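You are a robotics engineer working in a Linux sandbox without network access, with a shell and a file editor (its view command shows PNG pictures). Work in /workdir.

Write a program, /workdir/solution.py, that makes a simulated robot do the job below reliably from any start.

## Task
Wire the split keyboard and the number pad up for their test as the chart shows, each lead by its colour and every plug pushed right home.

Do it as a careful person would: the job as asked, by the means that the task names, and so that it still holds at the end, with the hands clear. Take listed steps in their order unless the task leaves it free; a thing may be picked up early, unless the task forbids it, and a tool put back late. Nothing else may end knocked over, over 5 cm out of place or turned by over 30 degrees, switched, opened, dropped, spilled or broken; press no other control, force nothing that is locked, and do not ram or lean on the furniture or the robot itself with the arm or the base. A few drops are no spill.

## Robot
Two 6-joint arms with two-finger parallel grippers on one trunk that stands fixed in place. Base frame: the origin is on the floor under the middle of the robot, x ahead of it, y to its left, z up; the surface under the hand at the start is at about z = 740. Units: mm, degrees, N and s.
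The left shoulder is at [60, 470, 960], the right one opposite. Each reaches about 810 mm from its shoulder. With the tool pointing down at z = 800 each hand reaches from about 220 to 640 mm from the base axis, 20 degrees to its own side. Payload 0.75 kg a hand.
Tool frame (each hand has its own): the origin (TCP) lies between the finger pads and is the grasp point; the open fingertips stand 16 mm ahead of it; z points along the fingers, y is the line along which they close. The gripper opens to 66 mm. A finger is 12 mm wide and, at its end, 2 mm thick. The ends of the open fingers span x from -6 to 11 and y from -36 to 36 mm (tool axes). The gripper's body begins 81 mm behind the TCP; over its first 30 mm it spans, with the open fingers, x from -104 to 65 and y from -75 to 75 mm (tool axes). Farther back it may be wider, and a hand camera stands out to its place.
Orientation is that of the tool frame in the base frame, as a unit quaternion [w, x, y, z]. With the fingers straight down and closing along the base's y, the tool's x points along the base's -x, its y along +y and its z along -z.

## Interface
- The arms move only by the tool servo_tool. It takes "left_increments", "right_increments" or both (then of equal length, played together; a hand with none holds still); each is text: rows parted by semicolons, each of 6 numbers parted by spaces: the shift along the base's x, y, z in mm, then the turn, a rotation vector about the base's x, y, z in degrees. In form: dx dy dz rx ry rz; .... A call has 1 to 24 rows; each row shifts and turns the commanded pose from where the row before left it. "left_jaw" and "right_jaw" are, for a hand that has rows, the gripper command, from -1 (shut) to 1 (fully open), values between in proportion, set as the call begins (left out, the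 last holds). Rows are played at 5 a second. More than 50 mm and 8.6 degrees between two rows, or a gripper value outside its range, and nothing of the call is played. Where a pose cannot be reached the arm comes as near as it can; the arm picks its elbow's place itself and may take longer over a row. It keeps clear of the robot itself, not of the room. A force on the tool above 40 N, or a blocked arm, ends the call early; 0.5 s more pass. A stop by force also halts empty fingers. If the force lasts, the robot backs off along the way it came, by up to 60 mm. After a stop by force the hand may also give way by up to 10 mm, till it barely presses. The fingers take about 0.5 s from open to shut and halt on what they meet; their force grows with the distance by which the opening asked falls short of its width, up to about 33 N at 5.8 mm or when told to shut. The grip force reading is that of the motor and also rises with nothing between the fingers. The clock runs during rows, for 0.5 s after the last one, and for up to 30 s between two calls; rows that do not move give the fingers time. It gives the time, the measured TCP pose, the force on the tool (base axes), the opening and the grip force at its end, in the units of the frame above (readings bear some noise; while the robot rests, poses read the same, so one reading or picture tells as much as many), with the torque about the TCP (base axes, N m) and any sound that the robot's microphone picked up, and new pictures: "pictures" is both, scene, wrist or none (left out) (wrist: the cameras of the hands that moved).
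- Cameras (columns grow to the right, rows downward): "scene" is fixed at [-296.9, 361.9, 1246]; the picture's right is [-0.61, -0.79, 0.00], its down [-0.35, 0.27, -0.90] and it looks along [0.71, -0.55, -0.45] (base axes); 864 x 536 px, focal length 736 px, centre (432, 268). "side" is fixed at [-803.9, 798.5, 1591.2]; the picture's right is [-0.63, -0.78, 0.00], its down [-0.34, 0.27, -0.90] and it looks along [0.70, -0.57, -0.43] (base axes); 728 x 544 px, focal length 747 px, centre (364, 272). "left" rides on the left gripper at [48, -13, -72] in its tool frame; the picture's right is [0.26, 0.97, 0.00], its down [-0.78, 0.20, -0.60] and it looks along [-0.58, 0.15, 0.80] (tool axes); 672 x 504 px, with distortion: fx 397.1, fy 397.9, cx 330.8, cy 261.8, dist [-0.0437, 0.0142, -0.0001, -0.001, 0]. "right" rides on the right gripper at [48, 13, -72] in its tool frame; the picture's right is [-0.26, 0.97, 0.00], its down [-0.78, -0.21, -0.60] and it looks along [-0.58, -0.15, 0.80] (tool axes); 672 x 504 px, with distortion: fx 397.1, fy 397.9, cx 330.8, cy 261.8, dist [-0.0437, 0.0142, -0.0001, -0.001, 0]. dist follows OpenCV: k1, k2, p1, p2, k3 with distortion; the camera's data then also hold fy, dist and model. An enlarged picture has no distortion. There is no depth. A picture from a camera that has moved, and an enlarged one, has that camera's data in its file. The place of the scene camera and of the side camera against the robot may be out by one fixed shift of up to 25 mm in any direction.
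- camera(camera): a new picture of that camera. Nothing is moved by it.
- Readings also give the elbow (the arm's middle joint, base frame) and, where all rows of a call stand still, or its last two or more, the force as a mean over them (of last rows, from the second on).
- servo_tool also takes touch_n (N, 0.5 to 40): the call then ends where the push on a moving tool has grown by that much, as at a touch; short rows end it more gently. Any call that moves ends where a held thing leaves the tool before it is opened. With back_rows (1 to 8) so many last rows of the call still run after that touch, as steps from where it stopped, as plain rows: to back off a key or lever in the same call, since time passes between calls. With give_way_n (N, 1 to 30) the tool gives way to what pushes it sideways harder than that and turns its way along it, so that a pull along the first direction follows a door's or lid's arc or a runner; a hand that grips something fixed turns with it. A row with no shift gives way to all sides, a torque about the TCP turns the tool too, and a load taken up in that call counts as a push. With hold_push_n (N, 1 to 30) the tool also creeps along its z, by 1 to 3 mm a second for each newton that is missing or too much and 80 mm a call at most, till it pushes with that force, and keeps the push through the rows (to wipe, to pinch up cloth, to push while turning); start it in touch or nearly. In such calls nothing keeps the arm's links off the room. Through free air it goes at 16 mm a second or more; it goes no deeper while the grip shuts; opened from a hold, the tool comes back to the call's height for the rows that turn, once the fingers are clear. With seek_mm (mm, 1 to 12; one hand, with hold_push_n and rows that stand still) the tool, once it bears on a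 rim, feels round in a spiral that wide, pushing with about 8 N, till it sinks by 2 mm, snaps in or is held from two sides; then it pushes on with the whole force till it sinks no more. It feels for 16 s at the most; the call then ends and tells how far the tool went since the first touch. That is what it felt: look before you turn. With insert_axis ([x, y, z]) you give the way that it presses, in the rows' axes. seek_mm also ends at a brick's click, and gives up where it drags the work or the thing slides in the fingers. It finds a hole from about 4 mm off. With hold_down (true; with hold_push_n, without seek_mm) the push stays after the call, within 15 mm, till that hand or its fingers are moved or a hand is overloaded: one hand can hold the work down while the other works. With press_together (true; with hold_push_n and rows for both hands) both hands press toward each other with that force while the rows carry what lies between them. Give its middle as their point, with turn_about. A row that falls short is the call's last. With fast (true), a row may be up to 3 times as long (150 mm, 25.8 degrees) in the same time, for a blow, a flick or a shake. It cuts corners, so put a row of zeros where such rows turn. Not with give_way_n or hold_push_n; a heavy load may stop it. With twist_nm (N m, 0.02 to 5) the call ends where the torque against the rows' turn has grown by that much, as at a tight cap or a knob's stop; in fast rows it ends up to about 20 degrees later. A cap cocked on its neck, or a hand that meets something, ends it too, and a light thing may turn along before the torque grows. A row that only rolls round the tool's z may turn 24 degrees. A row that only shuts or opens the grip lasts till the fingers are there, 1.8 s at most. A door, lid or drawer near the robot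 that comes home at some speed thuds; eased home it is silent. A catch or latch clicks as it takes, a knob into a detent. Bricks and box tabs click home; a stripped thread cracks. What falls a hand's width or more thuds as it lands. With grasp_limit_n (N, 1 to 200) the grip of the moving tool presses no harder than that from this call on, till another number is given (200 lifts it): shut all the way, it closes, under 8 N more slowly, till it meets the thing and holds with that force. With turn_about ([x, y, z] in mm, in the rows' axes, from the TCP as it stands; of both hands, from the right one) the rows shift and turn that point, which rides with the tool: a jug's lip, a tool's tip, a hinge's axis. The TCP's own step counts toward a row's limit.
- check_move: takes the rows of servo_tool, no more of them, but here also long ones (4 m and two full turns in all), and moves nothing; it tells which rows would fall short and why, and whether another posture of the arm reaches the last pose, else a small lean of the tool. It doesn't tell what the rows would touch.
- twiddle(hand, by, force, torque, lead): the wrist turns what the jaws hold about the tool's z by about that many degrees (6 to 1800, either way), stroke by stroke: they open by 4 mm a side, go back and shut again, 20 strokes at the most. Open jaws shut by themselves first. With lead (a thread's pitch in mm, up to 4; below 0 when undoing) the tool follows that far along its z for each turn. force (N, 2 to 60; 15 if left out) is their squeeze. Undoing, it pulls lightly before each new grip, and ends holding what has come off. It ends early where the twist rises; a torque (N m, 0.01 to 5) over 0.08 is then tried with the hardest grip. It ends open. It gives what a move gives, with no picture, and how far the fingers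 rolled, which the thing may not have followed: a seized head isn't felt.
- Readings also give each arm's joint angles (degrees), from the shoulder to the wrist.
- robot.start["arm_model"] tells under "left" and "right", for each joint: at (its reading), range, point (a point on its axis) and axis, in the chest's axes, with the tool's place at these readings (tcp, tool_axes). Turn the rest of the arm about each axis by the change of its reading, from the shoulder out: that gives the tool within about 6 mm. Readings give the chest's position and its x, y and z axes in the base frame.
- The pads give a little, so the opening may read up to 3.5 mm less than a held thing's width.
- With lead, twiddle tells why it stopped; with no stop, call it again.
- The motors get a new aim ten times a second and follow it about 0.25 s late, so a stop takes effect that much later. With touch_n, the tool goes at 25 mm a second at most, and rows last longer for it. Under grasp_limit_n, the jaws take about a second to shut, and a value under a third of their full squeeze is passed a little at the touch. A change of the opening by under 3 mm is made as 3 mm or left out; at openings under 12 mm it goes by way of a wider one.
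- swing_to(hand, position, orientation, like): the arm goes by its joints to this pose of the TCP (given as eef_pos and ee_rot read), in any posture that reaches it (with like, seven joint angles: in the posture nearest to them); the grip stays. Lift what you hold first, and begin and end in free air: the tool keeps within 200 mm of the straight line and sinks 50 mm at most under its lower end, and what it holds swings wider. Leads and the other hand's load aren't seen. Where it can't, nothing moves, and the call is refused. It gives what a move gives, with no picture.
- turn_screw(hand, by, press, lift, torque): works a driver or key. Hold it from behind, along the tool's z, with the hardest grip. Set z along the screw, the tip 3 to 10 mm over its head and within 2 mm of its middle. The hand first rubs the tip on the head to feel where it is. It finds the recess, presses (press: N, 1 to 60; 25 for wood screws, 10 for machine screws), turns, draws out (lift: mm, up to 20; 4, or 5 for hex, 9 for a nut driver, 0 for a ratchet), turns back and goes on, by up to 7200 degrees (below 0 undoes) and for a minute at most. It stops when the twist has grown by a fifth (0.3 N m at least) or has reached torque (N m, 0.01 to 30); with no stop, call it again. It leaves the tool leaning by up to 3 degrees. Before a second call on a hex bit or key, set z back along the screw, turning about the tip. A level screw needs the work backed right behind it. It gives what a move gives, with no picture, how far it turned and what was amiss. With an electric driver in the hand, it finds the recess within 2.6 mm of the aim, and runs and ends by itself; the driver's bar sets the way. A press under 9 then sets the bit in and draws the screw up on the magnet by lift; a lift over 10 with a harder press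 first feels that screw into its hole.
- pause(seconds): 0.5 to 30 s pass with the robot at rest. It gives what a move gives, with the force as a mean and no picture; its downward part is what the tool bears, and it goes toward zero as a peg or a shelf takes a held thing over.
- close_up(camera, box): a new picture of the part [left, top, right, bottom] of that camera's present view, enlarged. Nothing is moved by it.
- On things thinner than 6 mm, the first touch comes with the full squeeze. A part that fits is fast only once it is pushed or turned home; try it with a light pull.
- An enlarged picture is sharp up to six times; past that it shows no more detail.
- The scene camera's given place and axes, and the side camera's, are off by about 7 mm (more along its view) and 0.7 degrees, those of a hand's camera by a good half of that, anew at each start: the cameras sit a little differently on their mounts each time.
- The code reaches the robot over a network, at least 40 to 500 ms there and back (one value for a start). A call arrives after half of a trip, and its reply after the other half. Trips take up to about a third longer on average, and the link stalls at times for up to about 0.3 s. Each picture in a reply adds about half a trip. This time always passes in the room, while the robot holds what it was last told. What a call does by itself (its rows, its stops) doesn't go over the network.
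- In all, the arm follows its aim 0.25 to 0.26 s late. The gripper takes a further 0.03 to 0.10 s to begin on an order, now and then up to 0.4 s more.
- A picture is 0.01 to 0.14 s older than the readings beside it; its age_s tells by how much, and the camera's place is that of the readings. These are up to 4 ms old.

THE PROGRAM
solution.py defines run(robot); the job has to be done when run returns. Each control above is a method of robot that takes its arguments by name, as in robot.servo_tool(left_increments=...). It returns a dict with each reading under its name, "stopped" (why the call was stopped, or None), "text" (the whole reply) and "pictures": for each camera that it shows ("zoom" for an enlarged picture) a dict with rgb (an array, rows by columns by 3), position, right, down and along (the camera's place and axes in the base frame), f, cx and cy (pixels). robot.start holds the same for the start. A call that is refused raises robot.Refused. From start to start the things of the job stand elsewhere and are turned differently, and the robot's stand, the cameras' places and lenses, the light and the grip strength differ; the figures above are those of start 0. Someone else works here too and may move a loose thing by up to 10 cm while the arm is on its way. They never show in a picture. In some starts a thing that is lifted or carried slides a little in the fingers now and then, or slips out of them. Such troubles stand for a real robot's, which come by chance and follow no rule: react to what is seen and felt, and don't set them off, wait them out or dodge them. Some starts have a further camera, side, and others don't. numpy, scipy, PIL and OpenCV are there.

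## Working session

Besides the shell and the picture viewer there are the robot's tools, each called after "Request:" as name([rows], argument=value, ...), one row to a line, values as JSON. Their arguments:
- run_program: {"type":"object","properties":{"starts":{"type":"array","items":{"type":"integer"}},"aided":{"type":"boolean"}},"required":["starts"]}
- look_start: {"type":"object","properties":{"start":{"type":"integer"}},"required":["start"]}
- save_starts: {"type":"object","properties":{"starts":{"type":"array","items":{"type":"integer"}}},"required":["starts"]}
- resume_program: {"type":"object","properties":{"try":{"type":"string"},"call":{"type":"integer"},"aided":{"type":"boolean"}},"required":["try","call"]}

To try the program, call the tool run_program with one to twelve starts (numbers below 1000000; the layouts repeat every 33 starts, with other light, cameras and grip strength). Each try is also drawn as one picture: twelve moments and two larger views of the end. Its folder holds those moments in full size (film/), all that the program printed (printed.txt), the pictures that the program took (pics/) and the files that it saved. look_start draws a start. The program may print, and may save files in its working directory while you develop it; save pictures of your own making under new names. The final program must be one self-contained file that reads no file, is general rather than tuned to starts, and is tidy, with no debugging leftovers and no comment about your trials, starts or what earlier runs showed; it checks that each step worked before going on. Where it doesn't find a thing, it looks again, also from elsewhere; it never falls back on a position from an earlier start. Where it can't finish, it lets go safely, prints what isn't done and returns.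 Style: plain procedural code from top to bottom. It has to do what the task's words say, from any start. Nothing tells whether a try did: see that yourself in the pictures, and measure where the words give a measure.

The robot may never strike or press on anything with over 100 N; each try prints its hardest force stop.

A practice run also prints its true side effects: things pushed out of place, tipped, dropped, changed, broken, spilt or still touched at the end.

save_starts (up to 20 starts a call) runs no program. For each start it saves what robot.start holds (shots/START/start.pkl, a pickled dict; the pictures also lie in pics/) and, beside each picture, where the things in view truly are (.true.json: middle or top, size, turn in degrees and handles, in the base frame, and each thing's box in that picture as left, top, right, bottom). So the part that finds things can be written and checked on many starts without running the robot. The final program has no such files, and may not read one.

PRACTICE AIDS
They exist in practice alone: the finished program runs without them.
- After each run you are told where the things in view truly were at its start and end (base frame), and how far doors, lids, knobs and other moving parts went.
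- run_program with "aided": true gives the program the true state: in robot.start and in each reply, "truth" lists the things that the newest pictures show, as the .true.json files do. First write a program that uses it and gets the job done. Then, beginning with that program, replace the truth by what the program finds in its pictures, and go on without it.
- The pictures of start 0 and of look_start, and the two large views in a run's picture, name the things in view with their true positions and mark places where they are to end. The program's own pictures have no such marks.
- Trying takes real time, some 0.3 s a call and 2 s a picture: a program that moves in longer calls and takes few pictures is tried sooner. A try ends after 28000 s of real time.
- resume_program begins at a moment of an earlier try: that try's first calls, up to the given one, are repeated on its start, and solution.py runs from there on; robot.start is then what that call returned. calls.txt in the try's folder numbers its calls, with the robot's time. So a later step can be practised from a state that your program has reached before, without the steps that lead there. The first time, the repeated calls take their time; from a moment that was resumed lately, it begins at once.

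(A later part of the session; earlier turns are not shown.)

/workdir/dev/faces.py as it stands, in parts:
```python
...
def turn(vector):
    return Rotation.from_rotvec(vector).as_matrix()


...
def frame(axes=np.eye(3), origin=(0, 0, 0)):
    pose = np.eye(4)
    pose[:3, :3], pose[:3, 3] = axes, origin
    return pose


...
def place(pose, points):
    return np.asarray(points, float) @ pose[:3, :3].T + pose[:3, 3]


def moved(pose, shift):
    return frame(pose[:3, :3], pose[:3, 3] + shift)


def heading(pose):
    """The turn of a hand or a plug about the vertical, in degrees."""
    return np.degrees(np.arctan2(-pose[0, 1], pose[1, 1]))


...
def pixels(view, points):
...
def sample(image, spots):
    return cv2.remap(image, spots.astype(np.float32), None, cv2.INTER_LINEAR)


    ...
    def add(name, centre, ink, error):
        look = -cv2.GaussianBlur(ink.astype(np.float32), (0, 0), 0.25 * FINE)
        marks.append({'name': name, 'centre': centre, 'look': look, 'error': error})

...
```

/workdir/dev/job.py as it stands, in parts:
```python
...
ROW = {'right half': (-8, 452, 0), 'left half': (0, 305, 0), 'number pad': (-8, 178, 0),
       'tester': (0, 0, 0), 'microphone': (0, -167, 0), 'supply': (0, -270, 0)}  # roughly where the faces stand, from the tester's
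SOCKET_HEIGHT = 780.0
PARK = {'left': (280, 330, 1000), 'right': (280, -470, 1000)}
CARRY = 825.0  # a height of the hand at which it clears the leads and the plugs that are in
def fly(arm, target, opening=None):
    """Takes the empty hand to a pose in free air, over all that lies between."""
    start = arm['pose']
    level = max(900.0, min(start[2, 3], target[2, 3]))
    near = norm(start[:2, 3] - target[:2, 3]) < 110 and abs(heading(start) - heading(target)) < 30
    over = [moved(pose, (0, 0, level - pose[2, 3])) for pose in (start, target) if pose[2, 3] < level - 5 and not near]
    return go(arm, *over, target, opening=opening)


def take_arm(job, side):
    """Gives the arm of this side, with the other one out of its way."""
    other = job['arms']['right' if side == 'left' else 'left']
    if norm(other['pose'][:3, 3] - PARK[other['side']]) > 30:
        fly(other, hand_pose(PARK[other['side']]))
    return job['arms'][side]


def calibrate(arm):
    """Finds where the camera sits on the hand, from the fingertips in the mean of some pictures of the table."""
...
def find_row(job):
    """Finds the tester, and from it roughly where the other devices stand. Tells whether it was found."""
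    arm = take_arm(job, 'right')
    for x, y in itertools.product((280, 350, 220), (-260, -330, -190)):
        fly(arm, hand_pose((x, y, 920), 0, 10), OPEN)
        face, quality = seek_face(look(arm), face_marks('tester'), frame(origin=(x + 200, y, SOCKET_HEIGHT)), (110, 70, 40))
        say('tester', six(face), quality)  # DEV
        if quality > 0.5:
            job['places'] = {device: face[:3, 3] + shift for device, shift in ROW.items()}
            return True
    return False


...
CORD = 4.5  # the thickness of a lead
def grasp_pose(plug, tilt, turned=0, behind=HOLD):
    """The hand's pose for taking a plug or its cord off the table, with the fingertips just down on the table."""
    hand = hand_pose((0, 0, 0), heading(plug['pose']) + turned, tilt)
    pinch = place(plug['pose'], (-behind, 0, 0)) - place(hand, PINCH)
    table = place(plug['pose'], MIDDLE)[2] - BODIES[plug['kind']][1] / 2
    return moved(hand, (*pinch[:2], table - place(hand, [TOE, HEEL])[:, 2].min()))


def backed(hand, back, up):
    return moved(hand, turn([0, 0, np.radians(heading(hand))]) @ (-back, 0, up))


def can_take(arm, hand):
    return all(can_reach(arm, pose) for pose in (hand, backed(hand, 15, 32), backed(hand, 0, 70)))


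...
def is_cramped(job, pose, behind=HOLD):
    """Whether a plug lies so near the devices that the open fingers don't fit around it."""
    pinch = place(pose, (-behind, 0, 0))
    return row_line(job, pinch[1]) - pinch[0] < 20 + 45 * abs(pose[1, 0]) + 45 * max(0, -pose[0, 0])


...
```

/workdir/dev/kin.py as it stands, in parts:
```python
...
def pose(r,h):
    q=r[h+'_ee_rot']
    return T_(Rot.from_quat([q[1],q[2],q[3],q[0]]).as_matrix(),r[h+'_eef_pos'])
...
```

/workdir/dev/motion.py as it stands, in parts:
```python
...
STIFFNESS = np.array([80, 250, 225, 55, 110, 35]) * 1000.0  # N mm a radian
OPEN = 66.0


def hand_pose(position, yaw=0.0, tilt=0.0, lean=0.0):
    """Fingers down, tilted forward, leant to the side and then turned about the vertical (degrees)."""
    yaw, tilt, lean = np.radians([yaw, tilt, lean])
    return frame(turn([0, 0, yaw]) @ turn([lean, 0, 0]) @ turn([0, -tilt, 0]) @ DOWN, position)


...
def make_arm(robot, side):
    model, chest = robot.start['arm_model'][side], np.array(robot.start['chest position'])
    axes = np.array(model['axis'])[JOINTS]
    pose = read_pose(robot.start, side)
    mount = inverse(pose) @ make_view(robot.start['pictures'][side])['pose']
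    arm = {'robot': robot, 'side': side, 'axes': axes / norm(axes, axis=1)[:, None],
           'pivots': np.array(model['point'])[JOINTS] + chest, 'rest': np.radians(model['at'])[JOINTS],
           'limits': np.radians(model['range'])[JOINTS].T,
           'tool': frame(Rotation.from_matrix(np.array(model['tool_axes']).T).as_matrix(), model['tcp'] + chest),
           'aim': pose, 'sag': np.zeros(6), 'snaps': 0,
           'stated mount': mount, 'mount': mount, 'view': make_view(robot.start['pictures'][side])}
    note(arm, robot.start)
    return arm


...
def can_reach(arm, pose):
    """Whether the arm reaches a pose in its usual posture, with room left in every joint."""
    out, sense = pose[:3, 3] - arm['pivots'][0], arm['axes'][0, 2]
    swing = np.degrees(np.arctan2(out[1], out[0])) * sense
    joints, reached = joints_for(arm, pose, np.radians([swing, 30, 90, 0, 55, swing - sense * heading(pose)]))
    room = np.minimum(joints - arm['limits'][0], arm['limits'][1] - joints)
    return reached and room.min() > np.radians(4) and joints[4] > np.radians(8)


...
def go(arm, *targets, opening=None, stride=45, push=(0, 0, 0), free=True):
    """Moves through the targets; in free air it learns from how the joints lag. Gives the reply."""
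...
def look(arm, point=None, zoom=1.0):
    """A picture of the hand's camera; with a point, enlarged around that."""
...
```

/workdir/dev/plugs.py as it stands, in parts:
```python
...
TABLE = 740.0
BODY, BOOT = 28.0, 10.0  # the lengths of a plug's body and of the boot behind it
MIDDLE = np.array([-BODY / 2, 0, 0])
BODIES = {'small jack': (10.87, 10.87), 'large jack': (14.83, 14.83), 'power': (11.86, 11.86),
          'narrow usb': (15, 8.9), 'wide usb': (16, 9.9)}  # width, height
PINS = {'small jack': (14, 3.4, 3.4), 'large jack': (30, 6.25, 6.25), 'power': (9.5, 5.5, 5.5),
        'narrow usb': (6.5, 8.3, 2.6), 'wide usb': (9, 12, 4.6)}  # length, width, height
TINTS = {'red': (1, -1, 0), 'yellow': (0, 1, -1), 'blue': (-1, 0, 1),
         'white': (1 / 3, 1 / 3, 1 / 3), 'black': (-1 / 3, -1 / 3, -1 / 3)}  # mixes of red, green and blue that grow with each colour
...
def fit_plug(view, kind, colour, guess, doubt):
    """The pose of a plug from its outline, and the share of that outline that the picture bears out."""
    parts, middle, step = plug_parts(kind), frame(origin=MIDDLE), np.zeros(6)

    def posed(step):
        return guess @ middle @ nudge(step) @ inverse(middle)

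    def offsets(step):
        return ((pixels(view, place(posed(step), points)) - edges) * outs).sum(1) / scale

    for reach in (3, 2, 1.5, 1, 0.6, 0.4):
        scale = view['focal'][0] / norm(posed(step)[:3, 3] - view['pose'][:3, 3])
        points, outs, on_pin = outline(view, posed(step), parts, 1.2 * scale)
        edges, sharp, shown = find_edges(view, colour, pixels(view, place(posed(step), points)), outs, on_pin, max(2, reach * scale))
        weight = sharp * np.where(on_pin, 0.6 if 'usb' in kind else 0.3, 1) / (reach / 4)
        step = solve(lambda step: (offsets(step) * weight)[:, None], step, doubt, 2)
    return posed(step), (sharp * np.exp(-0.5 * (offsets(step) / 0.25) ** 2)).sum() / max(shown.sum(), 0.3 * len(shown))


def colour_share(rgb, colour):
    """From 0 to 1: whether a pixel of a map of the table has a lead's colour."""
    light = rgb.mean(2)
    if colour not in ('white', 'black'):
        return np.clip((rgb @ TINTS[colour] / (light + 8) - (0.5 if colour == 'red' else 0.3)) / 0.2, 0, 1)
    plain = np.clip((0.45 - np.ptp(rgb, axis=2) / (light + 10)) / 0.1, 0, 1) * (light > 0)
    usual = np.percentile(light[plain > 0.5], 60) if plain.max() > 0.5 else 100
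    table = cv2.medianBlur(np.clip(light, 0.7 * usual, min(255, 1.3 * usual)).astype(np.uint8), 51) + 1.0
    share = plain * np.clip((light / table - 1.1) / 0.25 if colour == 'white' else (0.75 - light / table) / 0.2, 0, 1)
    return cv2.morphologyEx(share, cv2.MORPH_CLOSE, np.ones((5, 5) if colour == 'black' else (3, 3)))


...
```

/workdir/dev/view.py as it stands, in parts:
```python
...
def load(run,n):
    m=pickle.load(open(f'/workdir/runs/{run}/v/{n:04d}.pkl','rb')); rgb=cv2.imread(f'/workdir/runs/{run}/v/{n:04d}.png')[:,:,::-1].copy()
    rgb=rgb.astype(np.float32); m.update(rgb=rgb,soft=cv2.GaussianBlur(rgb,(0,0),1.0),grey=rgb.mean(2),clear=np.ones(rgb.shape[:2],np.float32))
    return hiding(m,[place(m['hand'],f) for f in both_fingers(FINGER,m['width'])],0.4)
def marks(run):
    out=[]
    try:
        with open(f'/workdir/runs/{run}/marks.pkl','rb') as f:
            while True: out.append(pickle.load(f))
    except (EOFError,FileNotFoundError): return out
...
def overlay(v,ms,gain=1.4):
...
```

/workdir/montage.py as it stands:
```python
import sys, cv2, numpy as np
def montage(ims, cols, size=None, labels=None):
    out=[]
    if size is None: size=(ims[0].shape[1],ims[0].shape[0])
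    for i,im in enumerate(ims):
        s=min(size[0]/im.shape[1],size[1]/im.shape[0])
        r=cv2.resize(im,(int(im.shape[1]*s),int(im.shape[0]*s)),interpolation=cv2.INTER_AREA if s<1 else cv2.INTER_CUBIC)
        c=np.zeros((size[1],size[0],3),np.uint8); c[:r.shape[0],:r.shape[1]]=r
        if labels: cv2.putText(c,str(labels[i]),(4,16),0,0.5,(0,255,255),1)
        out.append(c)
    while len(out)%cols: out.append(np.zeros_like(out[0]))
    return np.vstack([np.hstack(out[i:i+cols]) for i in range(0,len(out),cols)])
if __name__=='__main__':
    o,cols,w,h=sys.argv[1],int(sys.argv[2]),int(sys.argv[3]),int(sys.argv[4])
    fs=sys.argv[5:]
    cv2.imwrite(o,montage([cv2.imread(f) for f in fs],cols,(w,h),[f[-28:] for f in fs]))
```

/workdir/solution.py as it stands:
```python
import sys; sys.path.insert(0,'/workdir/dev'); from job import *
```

View /workdir/tmp/m.png

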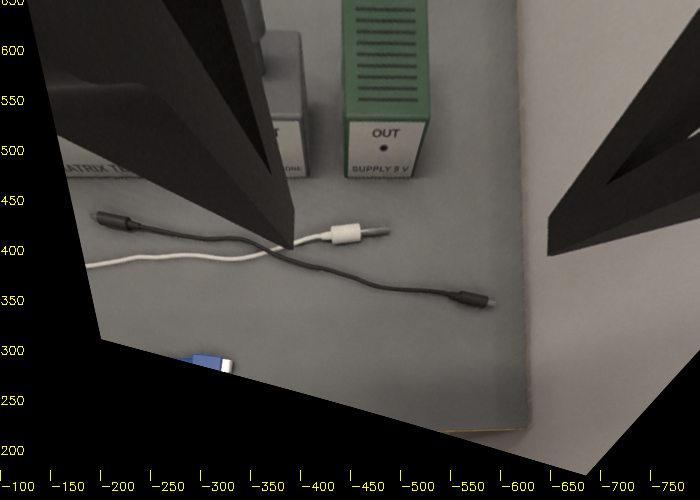

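```bash
cd /workdir; cp -r dev tmp/dev_015; python - <<'E'
import re
p='dev/motion.py'; s=open(p).read()
s=s.replace("""OPEN = 66.0
""","""OPEN = 66.0
GRIPPER = np.array(list(itertools.product((-104, 65), (-75, 75), (-81, -111))))  # the corners of its body, in the tool frame
""")
s=s.replace("""'aim': pose, 'sag': np.zeros(6), 'snaps': 0,""","""'aim': pose, 'sag': np.zeros(6), 'snaps': 0, 'wall': -np.inf,""")
s=s.replace('''    """Whether the arm reaches a pose in its usual posture, with room left in every joint."""
''','''    """Whether the arm reaches a pose in its usual posture, with room in every joint, clear of its own stand and of the wall."""
    if pose[2, 3] < 800 and pose[0, 3] < 258 + 45 * pose[0, 2] + 200 * min(0, pose[0, 2]):
        return False
    if place(pose, GRIPPER)[:, 1].min() < arm['wall'] + 5:
        return False
''')
open(p,'w').write(s)
p='dev/job.py'; s=open(p).read()
s=s.replace("""    over = [moved(pose, (0, 0, level - pose[2, 3])) for pose in (start, target) if pose[2, 3] < level - 5 and not near]
    return go(arm, *over, target, opening=opening)""","""    over = [moved(pose, (0, max(0, arm['wall'] + 140 - pose[1, 3]), max(0, level - pose[2, 3]))) for pose in (start, target)]
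    return go(arm, *[pose for pose, end in zip(over, (start, target)) if not near and norm(pose - end) > 5], target, opening=opening)""")
s=s.replace("""            job['places'] = {device: face[:3, 3] + shift for device, shift in ROW.items()}
""","""            job['places'] = {device: face[:3, 3] + shift for device, shift in ROW.items()}
            arm['wall'] = face[1, 3] + BENCH[0][1]
""")
s=s.replace("""SOCKET_HEIGHT = 780.0
""","""BENCH = np.array([(-250, -420), (0, 580)])  # the corners of the table before the devices, likewise; a wall stands along its right end
SOCKET_HEIGHT = 780.0
""")
open(p,'w').write(s)
E
cat > dev/experiment.py <<'E'
from job import *
def run(robot):
    robot=Spy(robot)
    job={'arms':{s:make_arm(robot,s) for s in ('left','right')}}
    for arm in job['arms'].values(): calibrate(arm)
    find_row(job)
    front,y0,_=job['places']['tester']; T={}
    def keep(v,tag,**k):
        for t in D.get('last truth',[]):
            if 'plug' in t['name']: T[(t['name'],round(t['centre'][1]/100))]=t
        jot(v,'data',what=tag,**k)
    for y in y0+np.array([460,300,120,-60,-240]):
        arm=take_arm(job,'left' if y>0 else 'right')
        for tilt in (0,-22):
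            fly(arm,hand_pose((max(front-200,230),y,1000),0,tilt),OPEN); keep(look(arm),'overview',front=front,y0=y0)
    rng=np.random.default_rng(1)
    for t in sorted(T.values(),key=lambda t:t['centre'][1]):
        colour,kind=t['name'].split()[0],' '.join(t['name'].split()[1:-1]); c=np.array(t['centre'])
        arm=take_arm(job,'left' if c[1]>0 else 'right')
        near=c+np.r_[rng.normal(0,12,2),0]; near[1]=max(near[1],arm['wall']+95)
        poses=[backed(hand_pose((*near[:2],885),yaw,tilt),back,0) for tilt,back in ((-15,5),(0,15),(15,45),(30,90)) for yaw in (0,45,-45)]
        fly(arm,next((p for p in poses if can_reach(arm,p)),poses[-3]),OPEN)
        keep(look(arm),'down',thing=t); keep(look(arm,c,2.5),'zoom',thing=t)
        yaw=90+t['yaw']
        plug={'kind':kind,'pose':frame(turn([0,0,np.radians(yaw)]),c)@frame(origin=(BODY/2+(BOOT-PINS[kind][0])/2,0,0))}
        hand=backed(grasp_pose(plug,20),15,40)
        ok=can_reach(arm,hand) and not is_cramped(job,plug['pose']); say(t['name'],c,'ok',ok,can_take(arm,grasp_pose(plug,20)))
        if ok: fly(arm,hand,45); keep(look(arm,c,1.6),'close',thing=t)
    pickle.dump(list(T.values()),open('plugs.pkl','wb'))
    for side,arm in job['arms'].items(): fly(arm,hand_pose(PARK[side]),OPEN)
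E
echo "import sys; sys.path.insert(0,'/workdir/dev'); from experiment import *" > solution.py
```

```text
(no output)
```

Request:
run_program(starts=[34,37,38,42,49,57,63,65], aided=true)

```text
start 34: the program ran to its end; ended at 95 s after 75 calls; force stops 0; side effects: none; picture: runs/017_start34/film.png
truly, at the start (base frame, mm): red test lead middle [460.0, 142.0, 743.0]; red small jack plug middle [467.0, 296.0, 745.0], turned -3.0 degrees; red small jack plug middle [455.0, -12.0, 745.0], turned 178.0 degrees; blue test lead middle [285.0, -109.0, 742.0]; blue narrow usb plug middle [295.0, 131.0, 744.0], turned -2.0 degrees; blue wide usb plug middle [275.0, -350.0, 745.0], turned 178.0 degrees; yellow test lead middle [323.0, 27.0, 743.0]; yellow narrow usb plug middle [323.0, 193.0, 744.0], turned 0.0 degrees; yellow wide usb plug middle [322.0, -139.0, 745.0], turned 180.0 degrees; white test lead middle [406.0, -274.0, 743.0]; white large jack plug middle [393.0, -107.0, 747.0], turned 4.0 degrees; white large jack plug middle [421.0, -440.0, 747.0], turned -175.0 degrees; black test lead middle [249.0, -243.0, 743.0]; black power plug middle [250.0, -67.0, 746.0], turned 0.0 degrees; black power plug middle [249.0, -420.0, 746.0], turned 180.0 degrees; left keyboard half middle [522.0, 75.0, 786.0], turned 90.0 degrees
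truly, at the end (base frame, mm): red test lead middle [460.0, 142.0, 743.0]; red small jack plug middle [467.0, 296.0, 745.0], turned -3.0 degrees; red small jack plug middle [455.0, -12.0, 745.0], turned 178.0 degrees; blue test lead middle [285.0, -109.0, 742.0]; blue narrow usb plug middle [295.0, 131.0, 744.0], turned -2.0 degrees; blue wide usb plug middle [275.0, -350.0, 745.0], turned 178.0 degrees; yellow test lead middle [323.0, 27.0, 743.0]; yellow narrow usb plug middle [323.0, 193.0, 744.0], turned 0.0 degrees; yellow wide usb plug middle [322.0, -139.0, 745.0], turned 180.0 degrees; white test lead middle [406.0, -274.0, 743.0]; white large jack plug middle [393.0, -107.0, 747.0], turned 4.0 degrees; white large jack plug middle [421.0, -440.0, 747.0], turned -175.0 degrees; black test lead middle [249.0, -243.0, 743.0]; black power plug middle [250.0, -67.0, 746.0], turned 0.0 degrees; black power plug middle [249.0, -420.0, 746.0], turned 180.0 degrees; right keyboard half middle [494.0, 219.0, 785.0], turned 87.0 degrees

start 37: the program ran to its end; ended at 130 s after 74 calls; force stops 0; side effects: none; picture: runs/017_start37/film.png
truly, at the start (base frame, mm): red test lead middle [461.0, 57.0, 743.0]; red small jack plug middle [488.0, 209.0, 745.0], turned -10.0 degrees; red small jack plug middle [436.0, -95.0, 745.0], turned 170.0 degrees; blue test lead middle [410.0, -132.0, 742.0]; blue narrow usb plug middle [354.0, 102.0, 744.0], turned 15.0 degrees; blue wide usb plug middle [453.0, -369.0, 745.0], turned -172.0 degrees; yellow test lead middle [345.0, 57.0, 743.0]; yellow narrow usb plug middle [309.0, 218.0, 744.0], turned 13.0 degrees; yellow wide usb plug middle [381.0, -105.0, 745.0], turned -167.0 degrees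; white test lead middle [472.0, -407.0, 743.0]; white large jack plug middle [477.0, -241.0, 747.0], turned 1.0 degrees; white large jack plug middle [465.0, -574.0, 747.0], turned 178.0 degrees; black test lead middle [485.0, -306.0, 744.0]; black power plug middle [489.0, -130.0, 746.0], turned -4.0 degrees; black power plug middle [507.0, -480.0, 746.0], turned -167.0 degrees; left keyboard half middle [569.0, 19.0, 786.0], turned 93.0 degrees
truly, at the end (base frame, mm): red test lead middle [461.0, 57.0, 743.0]; red small jack plug middle [488.0, 209.0, 745.0], turned -10.0 degrees; red small jack plug middle [436.0, -95.0, 745.0], turned 170.0 degrees; blue test lead middle [410.0, -132.0, 742.0]; blue narrow usb plug middle [354.0, 102.0, 744.0], turned 15.0 degrees; blue wide usb plug middle [453.0, -369.0, 745.0], turned -172.0 degrees; yellow test lead middle [345.0, 57.0, 743.0]; yellow narrow usb plug middle [309.0, 218.0, 744.0], turned 13.0 degrees; yellow wide usb plug middle [381.0, -105.0, 745.0], turned -167.0 degrees; white test lead middle [472.0, -407.0, 743.0]; white large jack plug middle [477.0, -241.0, 747.0], turned 1.0 degrees; white large jack plug middle [465.0, -574.0, 747.0], turned 178.0 degrees; black test lead middle [485.0, -306.0, 744.0]; black power plug middle [489.0, -130.0, 746.0], turned -4.0 degrees; black power plug middle [507.0, -480.0, 746.0], turned -167.0 degrees; right keyboard half middle [566.0, 166.0, 786.0], turned 94.0 degrees

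start 38: the program ran to its end; ended at 112 s after 78 calls; force stops 0; side effects: none; picture: runs/017_start38/film.png
truly, at the start (base frame, mm): red test lead middle [347.0, 118.0, 743.0]; red small jack plug middle [375.0, 269.0, 745.0], turned -10.0 degrees; red small jack plug middle [320.0, -34.0, 745.0], turned 170.0 degrees; blue test lead middle [238.0, 62.0, 742.0]; blue narrow usb plug middle [256.0, 302.0, 744.0], turned 0.0 degrees; blue wide usb plug middle [219.0, -179.0, 745.0], turned 176.0 degrees; yellow test lead middle [251.0, 69.0, 744.0]; yellow narrow usb plug middle [226.0, 233.0, 744.0], turned 4.0 degrees; yellow wide usb plug middle [279.0, -95.0, 745.0], turned -174.0 degrees; white test lead middle [349.0, -334.0, 743.0]; white large jack plug middle [334.0, -168.0, 747.0], turned 5.0 degrees; white large jack plug middle [366.0, -500.0, 747.0], turned -175.0 degrees; black test lead middle [270.0, -366.0, 743.0]; black power plug middle [288.0, -190.0, 746.0], turned -6.0 degrees; black power plug middle [254.0, -542.0, 746.0], turned 174.0 degrees; left keyboard half middle [468.0, 85.0, 786.0], turned 90.0 degrees
truly, at the end (base frame, mm): red test lead middle [347.0, 118.0, 743.0]; red small jack plug middle [375.0, 269.0, 745.0], turned -10.0 degrees; red small jack plug middle [320.0, -34.0, 745.0], turned 170.0 degrees; blue test lead middle [238.0, 62.0, 742.0]; blue narrow usb plug middle [256.0, 302.0, 744.0], turned 0.0 degrees; blue wide usb plug middle [219.0, -179.0, 745.0], turned 176.0 degrees; yellow test lead middle [251.0, 69.0, 744.0]; yellow narrow usb plug middle [226.0, 233.0, 744.0], turned 4.0 degrees; yellow wide usb plug middle [279.0, -95.0, 745.0], turned -174.0 degrees; white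 test lead middle [349.0, -334.0, 743.0]; white large jack plug middle [334.0, -168.0, 747.0], turned 5.0 degrees; white large jack plug middle [366.0, -500.0, 747.0], turned -175.0 degrees; black test lead middle [270.0, -366.0, 743.0]; black power plug middle [288.0, -190.0, 746.0], turned -6.0 degrees; black power plug middle [254.0, -542.0, 746.0], turned 174.0 degrees; right keyboard half middle [472.0, 220.0, 786.0], turned 90.0 degrees

start 42: the program ran to its end; ended at 170 s after 87 calls; force stops 0; side effects: none; picture: runs/017_start42/film.png
truly, at the start (base frame, mm): red test lead middle [466.0, 127.0, 743.0]; red small jack plug middle [460.0, 281.0, 745.0], turned 2.0 degrees; red small jack plug middle [474.0, -27.0, 745.0], turned -177.0 degrees; blue test lead middle [356.0, -58.0, 742.0]; blue narrow usb plug middle [352.0, 183.0, 744.0], turned 1.0 degrees; blue wide usb plug middle [359.0, -299.0, 745.0], turned -179.0 degrees; yellow test lead middle [389.0, 107.0, 743.0]; yellow narrow usb plug middle [370.0, 271.0, 744.0], turned 6.0 degrees; yellow wide usb plug middle [408.0, -58.0, 745.0], turned -174.0 degrees; white test lead middle [421.0, -272.0, 743.0]; white large jack plug middle [475.0, -114.0, 747.0], turned -19.0 degrees; white large jack plug middle [368.0, -430.0, 747.0], turned 161.0 degrees; black test lead middle [466.0, -418.0, 743.0]; black power plug middle [457.0, -241.0, 746.0], turned 3.0 degrees; black power plug middle [477.0, -594.0, 746.0], turned -177.0 degrees; number pad middle [607.0, -56.0, 786.0], turned 89.0 degrees
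truly, at the end (base frame, mm): red test lead middle [466.0, 127.0, 743.0]; red small jack plug middle [460.0, 281.0, 745.0], turned 2.0 degrees; red small jack plug middle [474.0, -27.0, 745.0], turned -177.0 degrees; blue test lead middle [356.0, -58.0, 742.0]; blue narrow usb plug middle [352.0, 183.0, 744.0], turned 1.0 degrees; blue wide usb plug middle [359.0, -299.0, 745.0], turned -179.0 degrees; yellow test lead middle [389.0, 107.0, 743.0]; yellow narrow usb plug middle [370.0, 271.0, 744.0], turned 6.0 degrees; yellow wide usb plug middle [408.0, -58.0, 745.0], turned -174.0 degrees; white test lead middle [421.0, -272.0, 743.0]; white large jack plug middle [475.0, -114.0, 747.0], turned -19.0 degrees; white large jack plug middle [368.0, -430.0, 747.0], turned 161.0 degrees; black test lead middle [466.0, -418.0, 743.0]; black power plug middle [457.0, -241.0, 746.0], turned 3.0 degrees; black power plug middle [477.0, -594.0, 746.0], turned -177.0 degrees; right keyboard half middle [597.0, 224.0, 785.0], turned 88.0 degrees

start 49: the program ran to its end; ended at 114 s after 76 calls; force stops 0; side effects: none; picture: runs/017_start49/film.png
truly, at the start (base frame, mm): red test lead middle [428.0, 132.0, 743.0]; red small jack plug middle [458.0, 284.0, 745.0], turned -11.0 degrees; red small jack plug middle [401.0, -19.0, 745.0], turned 169.0 degrees; blue test lead middle [269.0, 28.0, 742.0]; blue narrow usb plug middle [274.0, 269.0, 744.0], turned -1.0 degrees; blue wide usb plug middle [263.0, -213.0, 745.0], turned 179.0 degrees; yellow test lead middle [358.0, -75.0, 743.0]; yellow narrow usb plug middle [305.0, 81.0, 744.0], turned 19.0 degrees; yellow wide usb plug middle [411.0, -233.0, 745.0], turned -161.0 degrees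; white test lead middle [431.0, -291.0, 743.0]; white large jack plug middle [427.0, -124.0, 747.0], turned 2.0 degrees; white large jack plug middle [437.0, -457.0, 747.0], turned -178.0 degrees; black test lead middle [348.0, -380.0, 743.0]; black power plug middle [306.0, -208.0, 746.0], turned 14.0 degrees; black power plug middle [391.0, -552.0, 746.0], turned -166.0 degrees; left keyboard half middle [498.0, 76.0, 785.0], turned 95.0 degrees
truly, at the end (base frame, mm): red test lead middle [428.0, 132.0, 743.0]; red small jack plug middle [458.0, 284.0, 745.0], turned -11.0 degrees; red small jack plug middle [401.0, -19.0, 745.0], turned 169.0 degrees; blue test lead middle [269.0, 28.0, 742.0]; blue narrow usb plug middle [274.0, 269.0, 744.0], turned -1.0 degrees; blue wide usb plug middle [263.0, -213.0, 745.0], turned 179.0 degrees; yellow test lead middle [358.0, -75.0, 743.0]; yellow narrow usb plug middle [305.0, 81.0, 744.0], turned 19.0 degrees; yellow wide usb plug middle [411.0, -233.0, 745.0], turned -161.0 degrees; white test lead middle [431.0, -291.0, 743.0]; white large jack plug middle [427.0, -124.0, 747.0], turned 2.0 degrees; white large jack plug middle [437.0, -457.0, 747.0], turned -178.0 degrees; black test lead middle [348.0, -380.0, 743.0]; black power plug middle [306.0, -208.0, 746.0], turned 14.0 degrees; black power plug middle [391.0, -552.0, 746.0], turned -166.0 degrees; right keyboard half middle [504.0, 227.0, 786.0], turned 92.0 degrees

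start 57: the program ran to its end; ended at 123 s after 84 calls; force stops 0; side effects: none; picture: runs/017_start57/film.png
truly, at the start (base frame, mm): red test lead middle [396.0, 92.0, 743.0]; red small jack plug middle [432.0, 242.0, 745.0], turned -13.0 degrees; red small jack plug middle [361.0, -58.0, 745.0], turned 167.0 degrees; blue test lead middle [288.0, -47.0, 745.0]; blue narrow usb plug middle [269.0, 191.0, 744.0], turned 2.0 degrees; blue wide usb plug middle [360.0, -268.0, 747.0], turned -144.0 degrees; yellow test lead middle [331.0, 76.0, 743.0]; yellow narrow usb plug middle [357.0, 239.0, 744.0], turned -9.0 degrees; yellow wide usb plug middle [305.0, -89.0, 745.0], turned 171.0 degrees; white test lead middle [288.0, -340.0, 743.0]; white large jack plug middle [332.0, -179.0, 747.0], turned -16.0 degrees; white large jack plug middle [269.0, -503.0, 747.0], turned 178.0 degrees; black test lead middle [380.0, -448.0, 743.0]; black power plug middle [424.0, -277.0, 746.0], turned -15.0 degrees; black power plug middle [336.0, -619.0, 746.0], turned 166.0 degrees; left keyboard half middle [522.0, 25.0, 786.0], turned 90.0 degrees
truly, at the end (base frame, mm): red test lead middle [396.0, 92.0, 743.0]; red small jack plug middle [432.0, 242.0, 745.0], turned -13.0 degrees; red small jack plug middle [361.0, -58.0, 745.0], turned 167.0 degrees; blue test lead middle [288.0, -47.0, 745.0]; blue narrow usb plug middle [269.0, 191.0, 744.0], turned 2.0 degrees; blue wide usb plug middle [360.0, -268.0, 747.0], turned -144.0 degrees; yellow test lead middle [331.0, 76.0, 743.0]; yellow narrow usb plug middle [357.0, 239.0, 744.0], turned -9.0 degrees; yellow wide usb plug middle [305.0, -89.0, 745.0], turned 171.0 degrees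; white test lead middle [288.0, -340.0, 743.0]; white large jack plug middle [332.0, -179.0, 747.0], turned -16.0 degrees; white large jack plug middle [269.0, -503.0, 747.0], turned 178.0 degrees; black test lead middle [380.0, -448.0, 743.0]; black power plug middle [424.0, -277.0, 746.0], turned -15.0 degrees; black power plug middle [336.0, -619.0, 746.0], turned 166.0 degrees; right keyboard half middle [508.0, 168.0, 786.0], turned 90.0 degrees

start 63: the program ran to its end; ended at 171 s after 88 calls; force stops 0; side effects: none; picture: runs/017_start63/film.png
truly, at the start (base frame, mm): red test lead middle [361.0, 13.0, 743.0]; red small jack plug middle [405.0, 160.0, 745.0], turned -17.0 degrees; red small jack plug middle [318.0, -135.0, 745.0], turned 164.0 degrees; blue test lead middle [216.0, 21.0, 742.0]; blue narrow usb plug middle [230.0, 261.0, 744.0], turned -3.0 degrees; blue wide usb plug middle [203.0, -220.0, 745.0], turned 177.0 degrees; yellow test lead middle [275.0, 119.0, 743.0]; yellow narrow usb plug middle [267.0, 284.0, 744.0], turned 3.0 degrees; yellow wide usb plug middle [283.0, -47.0, 745.0], turned -177.0 degrees; white test lead middle [364.0, -386.0, 743.0]; white large jack plug middle [326.0, -223.0, 747.0], turned 13.0 degrees; white large jack plug middle [403.0, -548.0, 747.0], turned -167.0 degrees; black test lead middle [249.0, -294.0, 743.0]; black power plug middle [240.0, -117.0, 746.0], turned 3.0 degrees; black power plug middle [259.0, -470.0, 746.0], turned -177.0 degrees; left keyboard half middle [453.0, 74.0, 786.0], turned 84.0 degrees
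truly, at the end (base frame, mm): red test lead middle [361.0, 13.0, 743.0]; red small jack plug middle [405.0, 160.0, 745.0], turned -17.0 degrees; red small jack plug middle [318.0, -135.0, 745.0], turned 164.0 degrees; blue test lead middle [216.0, 21.0, 742.0]; blue narrow usb plug middle [230.0, 261.0, 744.0], turned -3.0 degrees; blue wide usb plug middle [203.0, -220.0, 745.0], turned 177.0 degrees; yellow test lead middle [275.0, 119.0, 743.0]; yellow narrow usb plug middle [267.0, 284.0, 744.0], turned 3.0 degrees; yellow wide usb plug middle [283.0, -47.0, 745.0], turned -177.0 degrees; white test lead middle [364.0, -386.0, 743.0]; white large jack plug middle [326.0, -223.0, 747.0], turned 13.0 degrees; white large jack plug middle [403.0, -548.0, 747.0], turned -167.0 degrees; black test lead middle [249.0, -294.0, 743.0]; black power plug middle [240.0, -117.0, 746.0], turned 3.0 degrees; black power plug middle [259.0, -470.0, 746.0], turned -177.0 degrees; right keyboard half middle [452.0, 227.0, 785.0], turned 89.0 degrees

start 65: the program ran to its end; ended at 106 s after 72 calls; force stops 0; side effects: none; picture: runs/017_start65/film.png
truly, at the start (base frame, mm): red test lead middle [384.0, 127.0, 744.0]; red small jack plug middle [406.0, 271.0, 745.0], turned 11.0 degrees; red small jack plug middle [353.0, -17.0, 745.0], turned -177.0 degrees; blue test lead middle [272.0, 54.0, 742.0]; blue narrow usb plug middle [256.0, 294.0, 744.0], turned 4.0 degrees; blue wide usb plug middle [289.0, -187.0, 745.0], turned -176.0 degrees; yellow test lead middle [379.0, 118.0, 743.0]; yellow narrow usb plug middle [363.0, 283.0, 744.0], turned -1.0 degrees; yellow wide usb plug middle [394.0, -48.0, 745.0], turned 177.0 degrees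; white test lead middle [419.0, -382.0, 743.0]; white large jack plug middle [425.0, -215.0, 747.0], turned -2.0 degrees; white large jack plug middle [415.0, -549.0, 747.0], turned 178.0 degrees; black test lead middle [244.0, -293.0, 743.0]; black power plug middle [246.0, -116.0, 746.0], turned 0.0 degrees; black power plug middle [243.0, -470.0, 746.0], turned 180.0 degrees; number pad middle [499.0, -62.0, 785.0], turned 94.0 degrees
truly, at the end (base frame, mm): red test lead middle [384.0, 127.0, 744.0]; red small jack plug middle [406.0, 271.0, 745.0], turned 11.0 degrees; red small jack plug middle [353.0, -17.0, 745.0], turned -177.0 degrees; blue test lead middle [272.0, 54.0, 742.0]; blue narrow usb plug middle [256.0, 294.0, 744.0], turned 4.0 degrees; blue wide usb plug middle [289.0, -187.0, 745.0], turned -176.0 degrees; yellow test lead middle [379.0, 118.0, 743.0]; yellow narrow usb plug middle [363.0, 283.0, 744.0], turned -1.0 degrees; yellow wide usb plug middle [394.0, -48.0, 745.0], turned 177.0 degrees; white test lead middle [419.0, -382.0, 743.0]; white large jack plug middle [425.0, -215.0, 747.0], turned -2.0 degrees; white large jack plug middle [415.0, -549.0, 747.0], turned 178.0 degrees; black test lead middle [244.0, -293.0, 743.0]; black power plug middle [246.0, -116.0, 746.0], turned 0.0 degrees; black power plug middle [243.0, -470.0, 746.0], turned 180.0 degrees; right keyboard half middle [507.0, 226.0, 786.0], turned 87.0 degrees
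```

```bash
cd /workdir/dev; cat > b2.py <<'E'
from view import *
ims=[];lab=[]
want={34:[(467,296),(455,-12)],37:[(488,209),(489,-130),(507,-480),(453,-369)],49:[(458,284),(437,-457),(427,-124)],63:[(405,160),(203,-220)],65:[(425,-215)]}
for s,ps in want.items():
    run=f'017_start{s}'
    for n,tag,d in marks(run):
        if tag=='data' and d['what']=='down' and any(norm(np.array(d['thing']['centre'][:2])-p)<3 for p in ps):
            v=load(run,n); ims.append(overlay(v,[])); lab.append(f"{s} {n} {d['thing']['name'][:5]}")
cv2.imwrite('/workdir/tmp/m.png',montage(ims,4,(440,330),lab))
E
python b2.py
```

```text
(no output)
```

View /workdir/tmp/m.png

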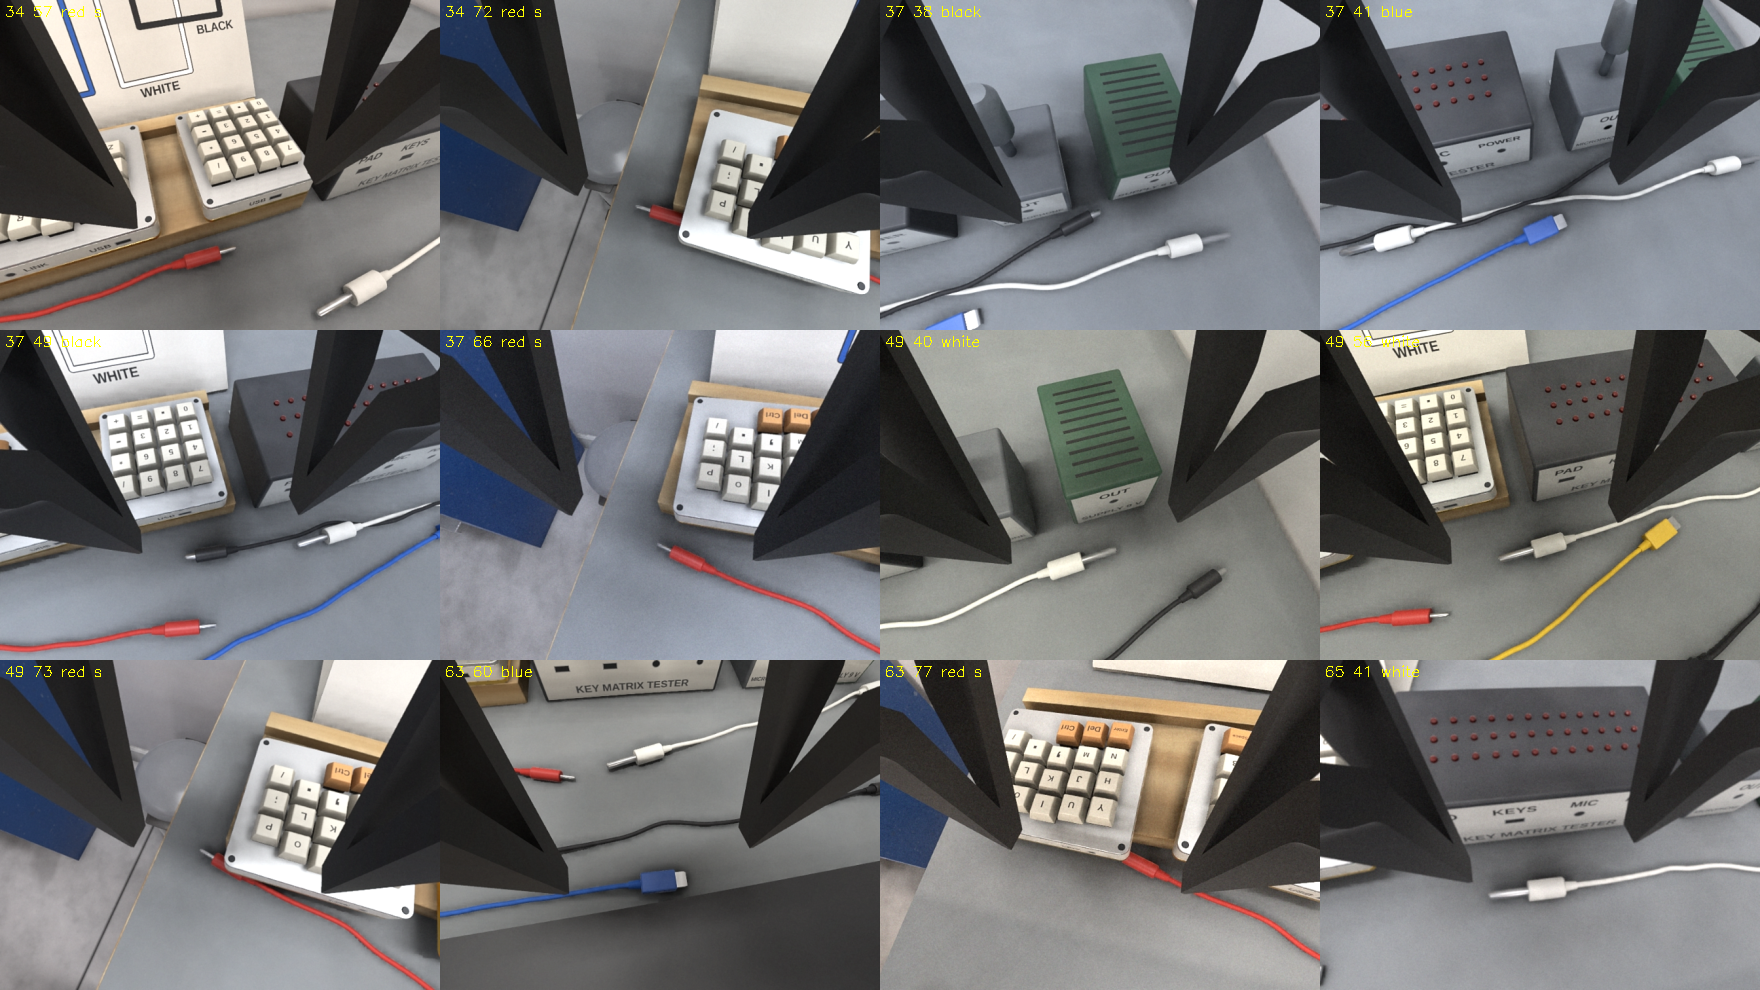

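```bash
cd /workdir/dev; python - <<'E'
p='plugs.py'; s=open(p).read()
i=s.index('def colour_share')
s=s[:i]+'''def table_map(view, low, high, level, density=1):
    """The view as it falls on a level plane (rows along x), and where it is clear."""
    x, y = np.meshgrid(*[np.arange(start, end, 1 / density) for start, end in zip(low, high)], indexing='ij')
    spots = pixels(view, np.stack([x, y, 0 * x + level], -1))
    return sample(view['rgb'], spots), cv2.erode(np.float32(sample(view['clear'], spots) > 0.99), np.ones((3, 3)))


def colour_share(rgb, clear, colour):
    """From 0 to 1: whether a pixel of a map of the table may have a lead's colour."""
    light = rgb.mean(2)
    if colour not in ('white', 'black'):
        return clear * np.clip((rgb @ TINTS[colour] / (light + 8) - (0.5 if colour == 'red' else 0.3)) / 0.2, 0, 1)
    plain = clear * np.clip((0.45 - np.ptp(rgb, axis=2) / (light + 15)) / 0.1, 0, 1)
    sign = 1 if colour == 'white' else -1
    around = cv2.morphologyEx(sign * np.log(cv2.blur(light, (3, 3)) + 8), cv2.MORPH_TOPHAT, np.ones((27, 27)))
    return plain * np.clip((around - 0.1) / 0.15, 0, 1)


def spot_plugs(view, kind, colour, low, high):
    """Where plugs of a colour seem to lie in a part of the table: (score, pose), the best first."""
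    width, height = BODIES[kind]
    level, eye = TABLE + height / 2, view['pose'][:3, 3]
    rgb, clear = table_map(view, low, high, level)
    own = np.float32(colour_share(rgb, clear, colour))
    seeds = 2 * np.argwhere(cv2.blur(own, (5, 5))[::2, ::2] > 0.6)
    if not len(seeds):
        return []
    rgb = cv2.GaussianBlur(rgb, (0, 0), 0.7)
    rise = np.stack(np.gradient(rgb @ TINTS[colour]), -1) / (rgb.mean(2, keepdims=True) + 10)
    rise = cv2.GaussianBlur(np.float32(clear[..., None] * rise / np.hypot(norm(rise, axis=2, keepdims=True), 0.07)), (0, 0), 0.8)
    layers = np.dstack([rise, own, 1 - clear])
    # Edges of the plug seen from above: place along it, half-width there, half-height there; ends have a half-width of zero.
    end = BODY / 2
    edges = [(x, width / 2, height / 2) for x in np.linspace(3 - end, end - 3, 5)]
    edges += [(-end - x, radius, radius) for x, radius in ((6, 3.2), (14, CORD / 2), (20, CORD / 2))]
    slopes, yaws = (seeds + low - eye[:2]) / (eye[2] - level), np.radians(np.arange(0, 360, 6))
    scores = np.zeros((len(seeds), len(yaws)))
    for k, yaw in enumerate(yaws):
        along, across = turn([0, 0, yaw])[:2, :2].T

        def at(points):
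            return sample(layers, (seeds[:, None] + points)[..., ::-1])

        def falling(points, out):
            seen = at(points)
            return np.clip(-seen[..., :2] @ out, 0, 1) + 0.25 * seen[..., 3]

        x, side, top = np.transpose(edges)
        slant = abs(slopes @ across)[:, None]
        reach = np.where((side != top) & ('usb' in kind), side + 0.8 * top * slant, np.hypot(side, top * slant))
        flanks = [falling(x[:, None] * along + sign * reach[..., None] * across, sign * across) for sign in (-1, 1)]
        reach = end + 0.3 * height * abs(slopes @ along)[:, None, None]
        corners = np.outer((-1, 1), across) * (width / 2 - 2)
        ends = [falling(sign * reach * along + corners, sign * along).mean(1) for sign in (-1, 1)]
        axis = at(np.outer((-9, -3, 3, 9, end + PINS[kind][0] + 8, end + PINS[kind][0] + 16), along))
        parts = [flank[:, :5].mean(1) for flank in flanks] + [np.mean(flanks, (0, 2), where=np.arange(8) > 4), np.mean(ends, 0)]
        scores[:, k] = np.prod(np.add(parts, 0.1), 0) ** 0.25 * (axis[:, :4, 2:].sum(2).mean(1) - 0.3 * axis[:, 4:, 2].mean(1))
    best, found = scores.max(1), []
    for index in np.argsort(-best)[:np.sum(best > 0.25)]:
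        if all(norm(seeds[index] - seeds[other]) > 16 for other in found):
            found.append(index)
    return [(best[k], frame(turn([0, 0, yaws[scores[k].argmax()]]), np.r_[seeds[k] + low, level]) @ frame(origin=-MIDDLE))
            for k in found]
'''
s=s.replace("MIDDLE = np.array([-BODY / 2, 0, 0])\n","MIDDLE = np.array([-BODY / 2, 0, 0])\nCORD = 4.5  # the thickness of a lead\n")
s=s.replace("np.exp(-0.5 * (offsets(step) / 0.25) ** 2)","np.exp(-0.5 * (offsets(step) / max(0.25, 0.9 / scale)) ** 2)")
open(p,'w').write(s)
E
cat > b3.py <<'E'
from view import *
import time
from multiprocessing import Pool
def true_mid(t):
    kind=' '.join(t['name'].split()[1:-1]); yaw=np.radians(90+t['yaw'])
    return np.array(t['centre'][:2])+np.array([np.cos(yaw),np.sin(yaw)])*(BOOT-PINS[kind][0])/2, kind, np.degrees(yaw)
def one(s):
    run=f'017_start{s}'; P=pickle.load(open(f'/workdir/runs/{run}/plugs.pkl','rb')); rows=[]
    for n,tag,d in marks(run):
        if tag!='data' or d['what']!='overview': continue
        v=load(run,n); y=v['hand'][1,3]
        for colour in TINTS:
            ps=[t for t in P if t['name'].startswith(colour)]; kind=true_mid(ps[0])[1]
            t0=time.time(); out=spot_plugs(v,kind,colour,np.int32([d['front']-290,y-260]),np.int32([d['front']+50,y+260])); dt=time.time()-t0
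            used=set()
            for t in ps:
                m,k,yaw=true_mid(t)
                hit=[(sc,pose,i) for i,(sc,pose) in enumerate(out) if norm(place(pose,MIDDLE)[:2]-m)<45]
                px=pixels(v,np.r_[m,745]); vis=sample(cv2.erode(v['clear'],np.ones((41,41))),px[None,None])[0,0]>0.99 and abs(m[1]-y)<230 and 20<px[0]<650 and 20<px[1]<484
                if hit:
                    sc,pose,i=hit[0]; used|={h[2] for h in hit}
                    rows.append((s,n,colour,'T',sc,(heading(pose)-yaw+180)%360-180,*(place(pose,MIDDLE)[:2]-m),vis,dt,*m))
                elif vis: rows.append((s,n,colour,'T',0,0,0,0,vis,dt,*m))
            for i,(sc,pose) in enumerate(out):
                if i not in used: rows.append((s,n,colour,'F',sc,heading(pose),place(pose,MIDDLE)[0]-d['front'],place(pose,MIDDLE)[1]-d['y0'],0,dt,*place(pose,MIDDLE)[:2]))
    return rows
if __name__=='__main__':
    R=sum(Pool(2).map(one,(34,37,38,42,49,57,63,65)),[]); pickle.dump(R,open('/workdir/tmp/b3.pkl','wb'))
    for c in TINTS:
        T=[r for r in R if r[2]==c and r[3]=='T' and r[8]]; F=sorted([r for r in R if r[2]==c and r[3]=='F'],key=lambda r:-r[4])
        print(c,'n',len(T),'true pct',np.percentile([r[4] for r in T],[0,5,25,50,90]),'flips',sum(abs(r[5])>30 for r in T),'t',np.max([r[9] for r in T]).round(2),'false n',len(F),[sum(r[4]>th for r in F) for th in (0.3,0.4,0.5,0.6)])
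        print('   low',[(r[0],r[1],round(float(r[4]),2),int(r[5]),int(r[10]),int(r[11])) for r in sorted(T,key=lambda r:r[4])[:5]])
        print('   false',[(r[0],r[1],round(float(r[4]),2),int(r[5]),int(r[6]),int(r[7])) for r in F[:6]])
    T=np.array([r[6:8] for r in R if r[3]=='T' and r[4]>0.4]); print('pos err',np.percentile(T,[0,5,50,95,100],axis=0).T)
E
time python b3.py
```

```text
red n 30 true pct [0.55 0.64 0.89 0.91 0.93] flips 0 t 0.08 false n 267 [np.int64(257), np.int64(24), np.int64(3), np.int64(0)]
   low [(34, 25, 0.55, 8, 455, -10), (34, 16, 0.62, -9, 466, 294), (34, 14, 0.67, -3, 466, 294), (49, 20, 0.85, -1, 457, 282), (37, 20, 0.87, 4, 487, 207)]
   false [(37, 18, 0.53, 84, -56, 435), (37, 20, 0.52, 84, -38, 426), (37, 16, 0.52, 84, -42, 439), (42, 24, 0.48, 96, -132, 470), (65, 23, 0.47, 48, -80, 362), (65, 16, 0.47, -126, -86, 376)]
yellow n 48 true pct [0.7  0.81 0.92 0.94 0.97] flips 0 t 0.09 false n 98 [np.int64(55), np.int64(1), np.int64(0), np.int64(0)]
   low [(63, 39, 0.7, -3, 283, -47), (42, 31, 0.71, 0, 408, -58), (57, 27, 0.8, 3, 304, -89), (37, 25, 0.83, -1, 381, -105), (49, 18, 0.87, -7, 304, 82)]
   false [(38, 18, 0.41, 102, -160, 280), (38, 22, 0.37, -90, -168, 286), (37, 14, 0.36, -78, -176, 239), (37, 23, 0.36, 96, -180, 342), (42, 20, 0.35, -78, -178, 230), (37, 20, 0.35, 102, -208, 442)]
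blue n 46 true pct [0.63 0.9  0.94 0.96 0.98] flips 0 t 0.28 false n 238 [np.int64(107), np.int64(8), np.int64(0), np.int64(0)]
   low [(34, 31, 0.63, 2, 274, -350), (49, 29, 0.77, 1, 262, -213), (63, 43, 0.89, -3, 202, -220), (42, 24, 0.9, -1, 351, 184), (34, 20, 0.91, 2, 295, 132)]
   false [(37, 14, 0.46, -144, -64, 617), (65, 16, 0.45, -144, -12, 696), (37, 20, 0.45, -138, 0, 532), (38, 16, 0.44, -96, -174, 292), (38, 16, 0.44, -90, -174, 272), (34, 16, 0.41, 59, 5, 699)]
white n 41 true pct [0.77 0.81 0.87 0.89 0.93] flips 8 t 0.81 false n 2944 [np.int64(2042), np.int64(604), np.int64(97), np.int64(0)]
   low [(34, 29, 0.77, 0, 420, -430), (63, 37, 0.77, 179, 328, -232), (57, 20, 0.81, -176, 329, -188), (57, 29, 0.83, 4, 329, -188), (63, 39, 0.84, -7, 328, -232)]
   false [(42, 26, 0.58, 72, 19, 500), (42, 26, 0.58, -96, 35, 476), (42, 22, 0.57, 89, 33, 494), (42, 24, 0.57, -5, 25, 426), (42, 31, 0.57, 102, 21, 217), (42, 24, 0.56, -5, 19, 468)]
black n 43 true pct [0.   0.52 0.71 0.77 0.84] flips 2 t 0.59 false n 3194 [np.int64(2537), np.int64(1283), np.int64(341), np.int64(54)]
   low [(34, 23, 0.0, 0, 250, -66), (65, 23, 0.0, 0, 246, -115), (34, 29, 0.52, 6, 250, -66), (37, 33, 0.57, -85, 507, -480), (37, 31, 0.6, -90, 507, -480)]
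   false [(42, 31, 0.71, 96, -8, 199), (42, 22, 0.7, -96, -26, 404), (42, 31, 0.69, -102, -10, 149), (42, 26, 0.69, -96, -36, 402), (65, 33, 0.69, 78, -272, -26), (42, 24, 0.69, -90, -26, 258)]
pos err [[-42.35 -20.03  -0.45  13.97  34.38]
 [-43.03 -26.51   1.49  22.5   41.5 ]]
real	0m38.548s
user	1m8.078s
sys	0m2.014s
```

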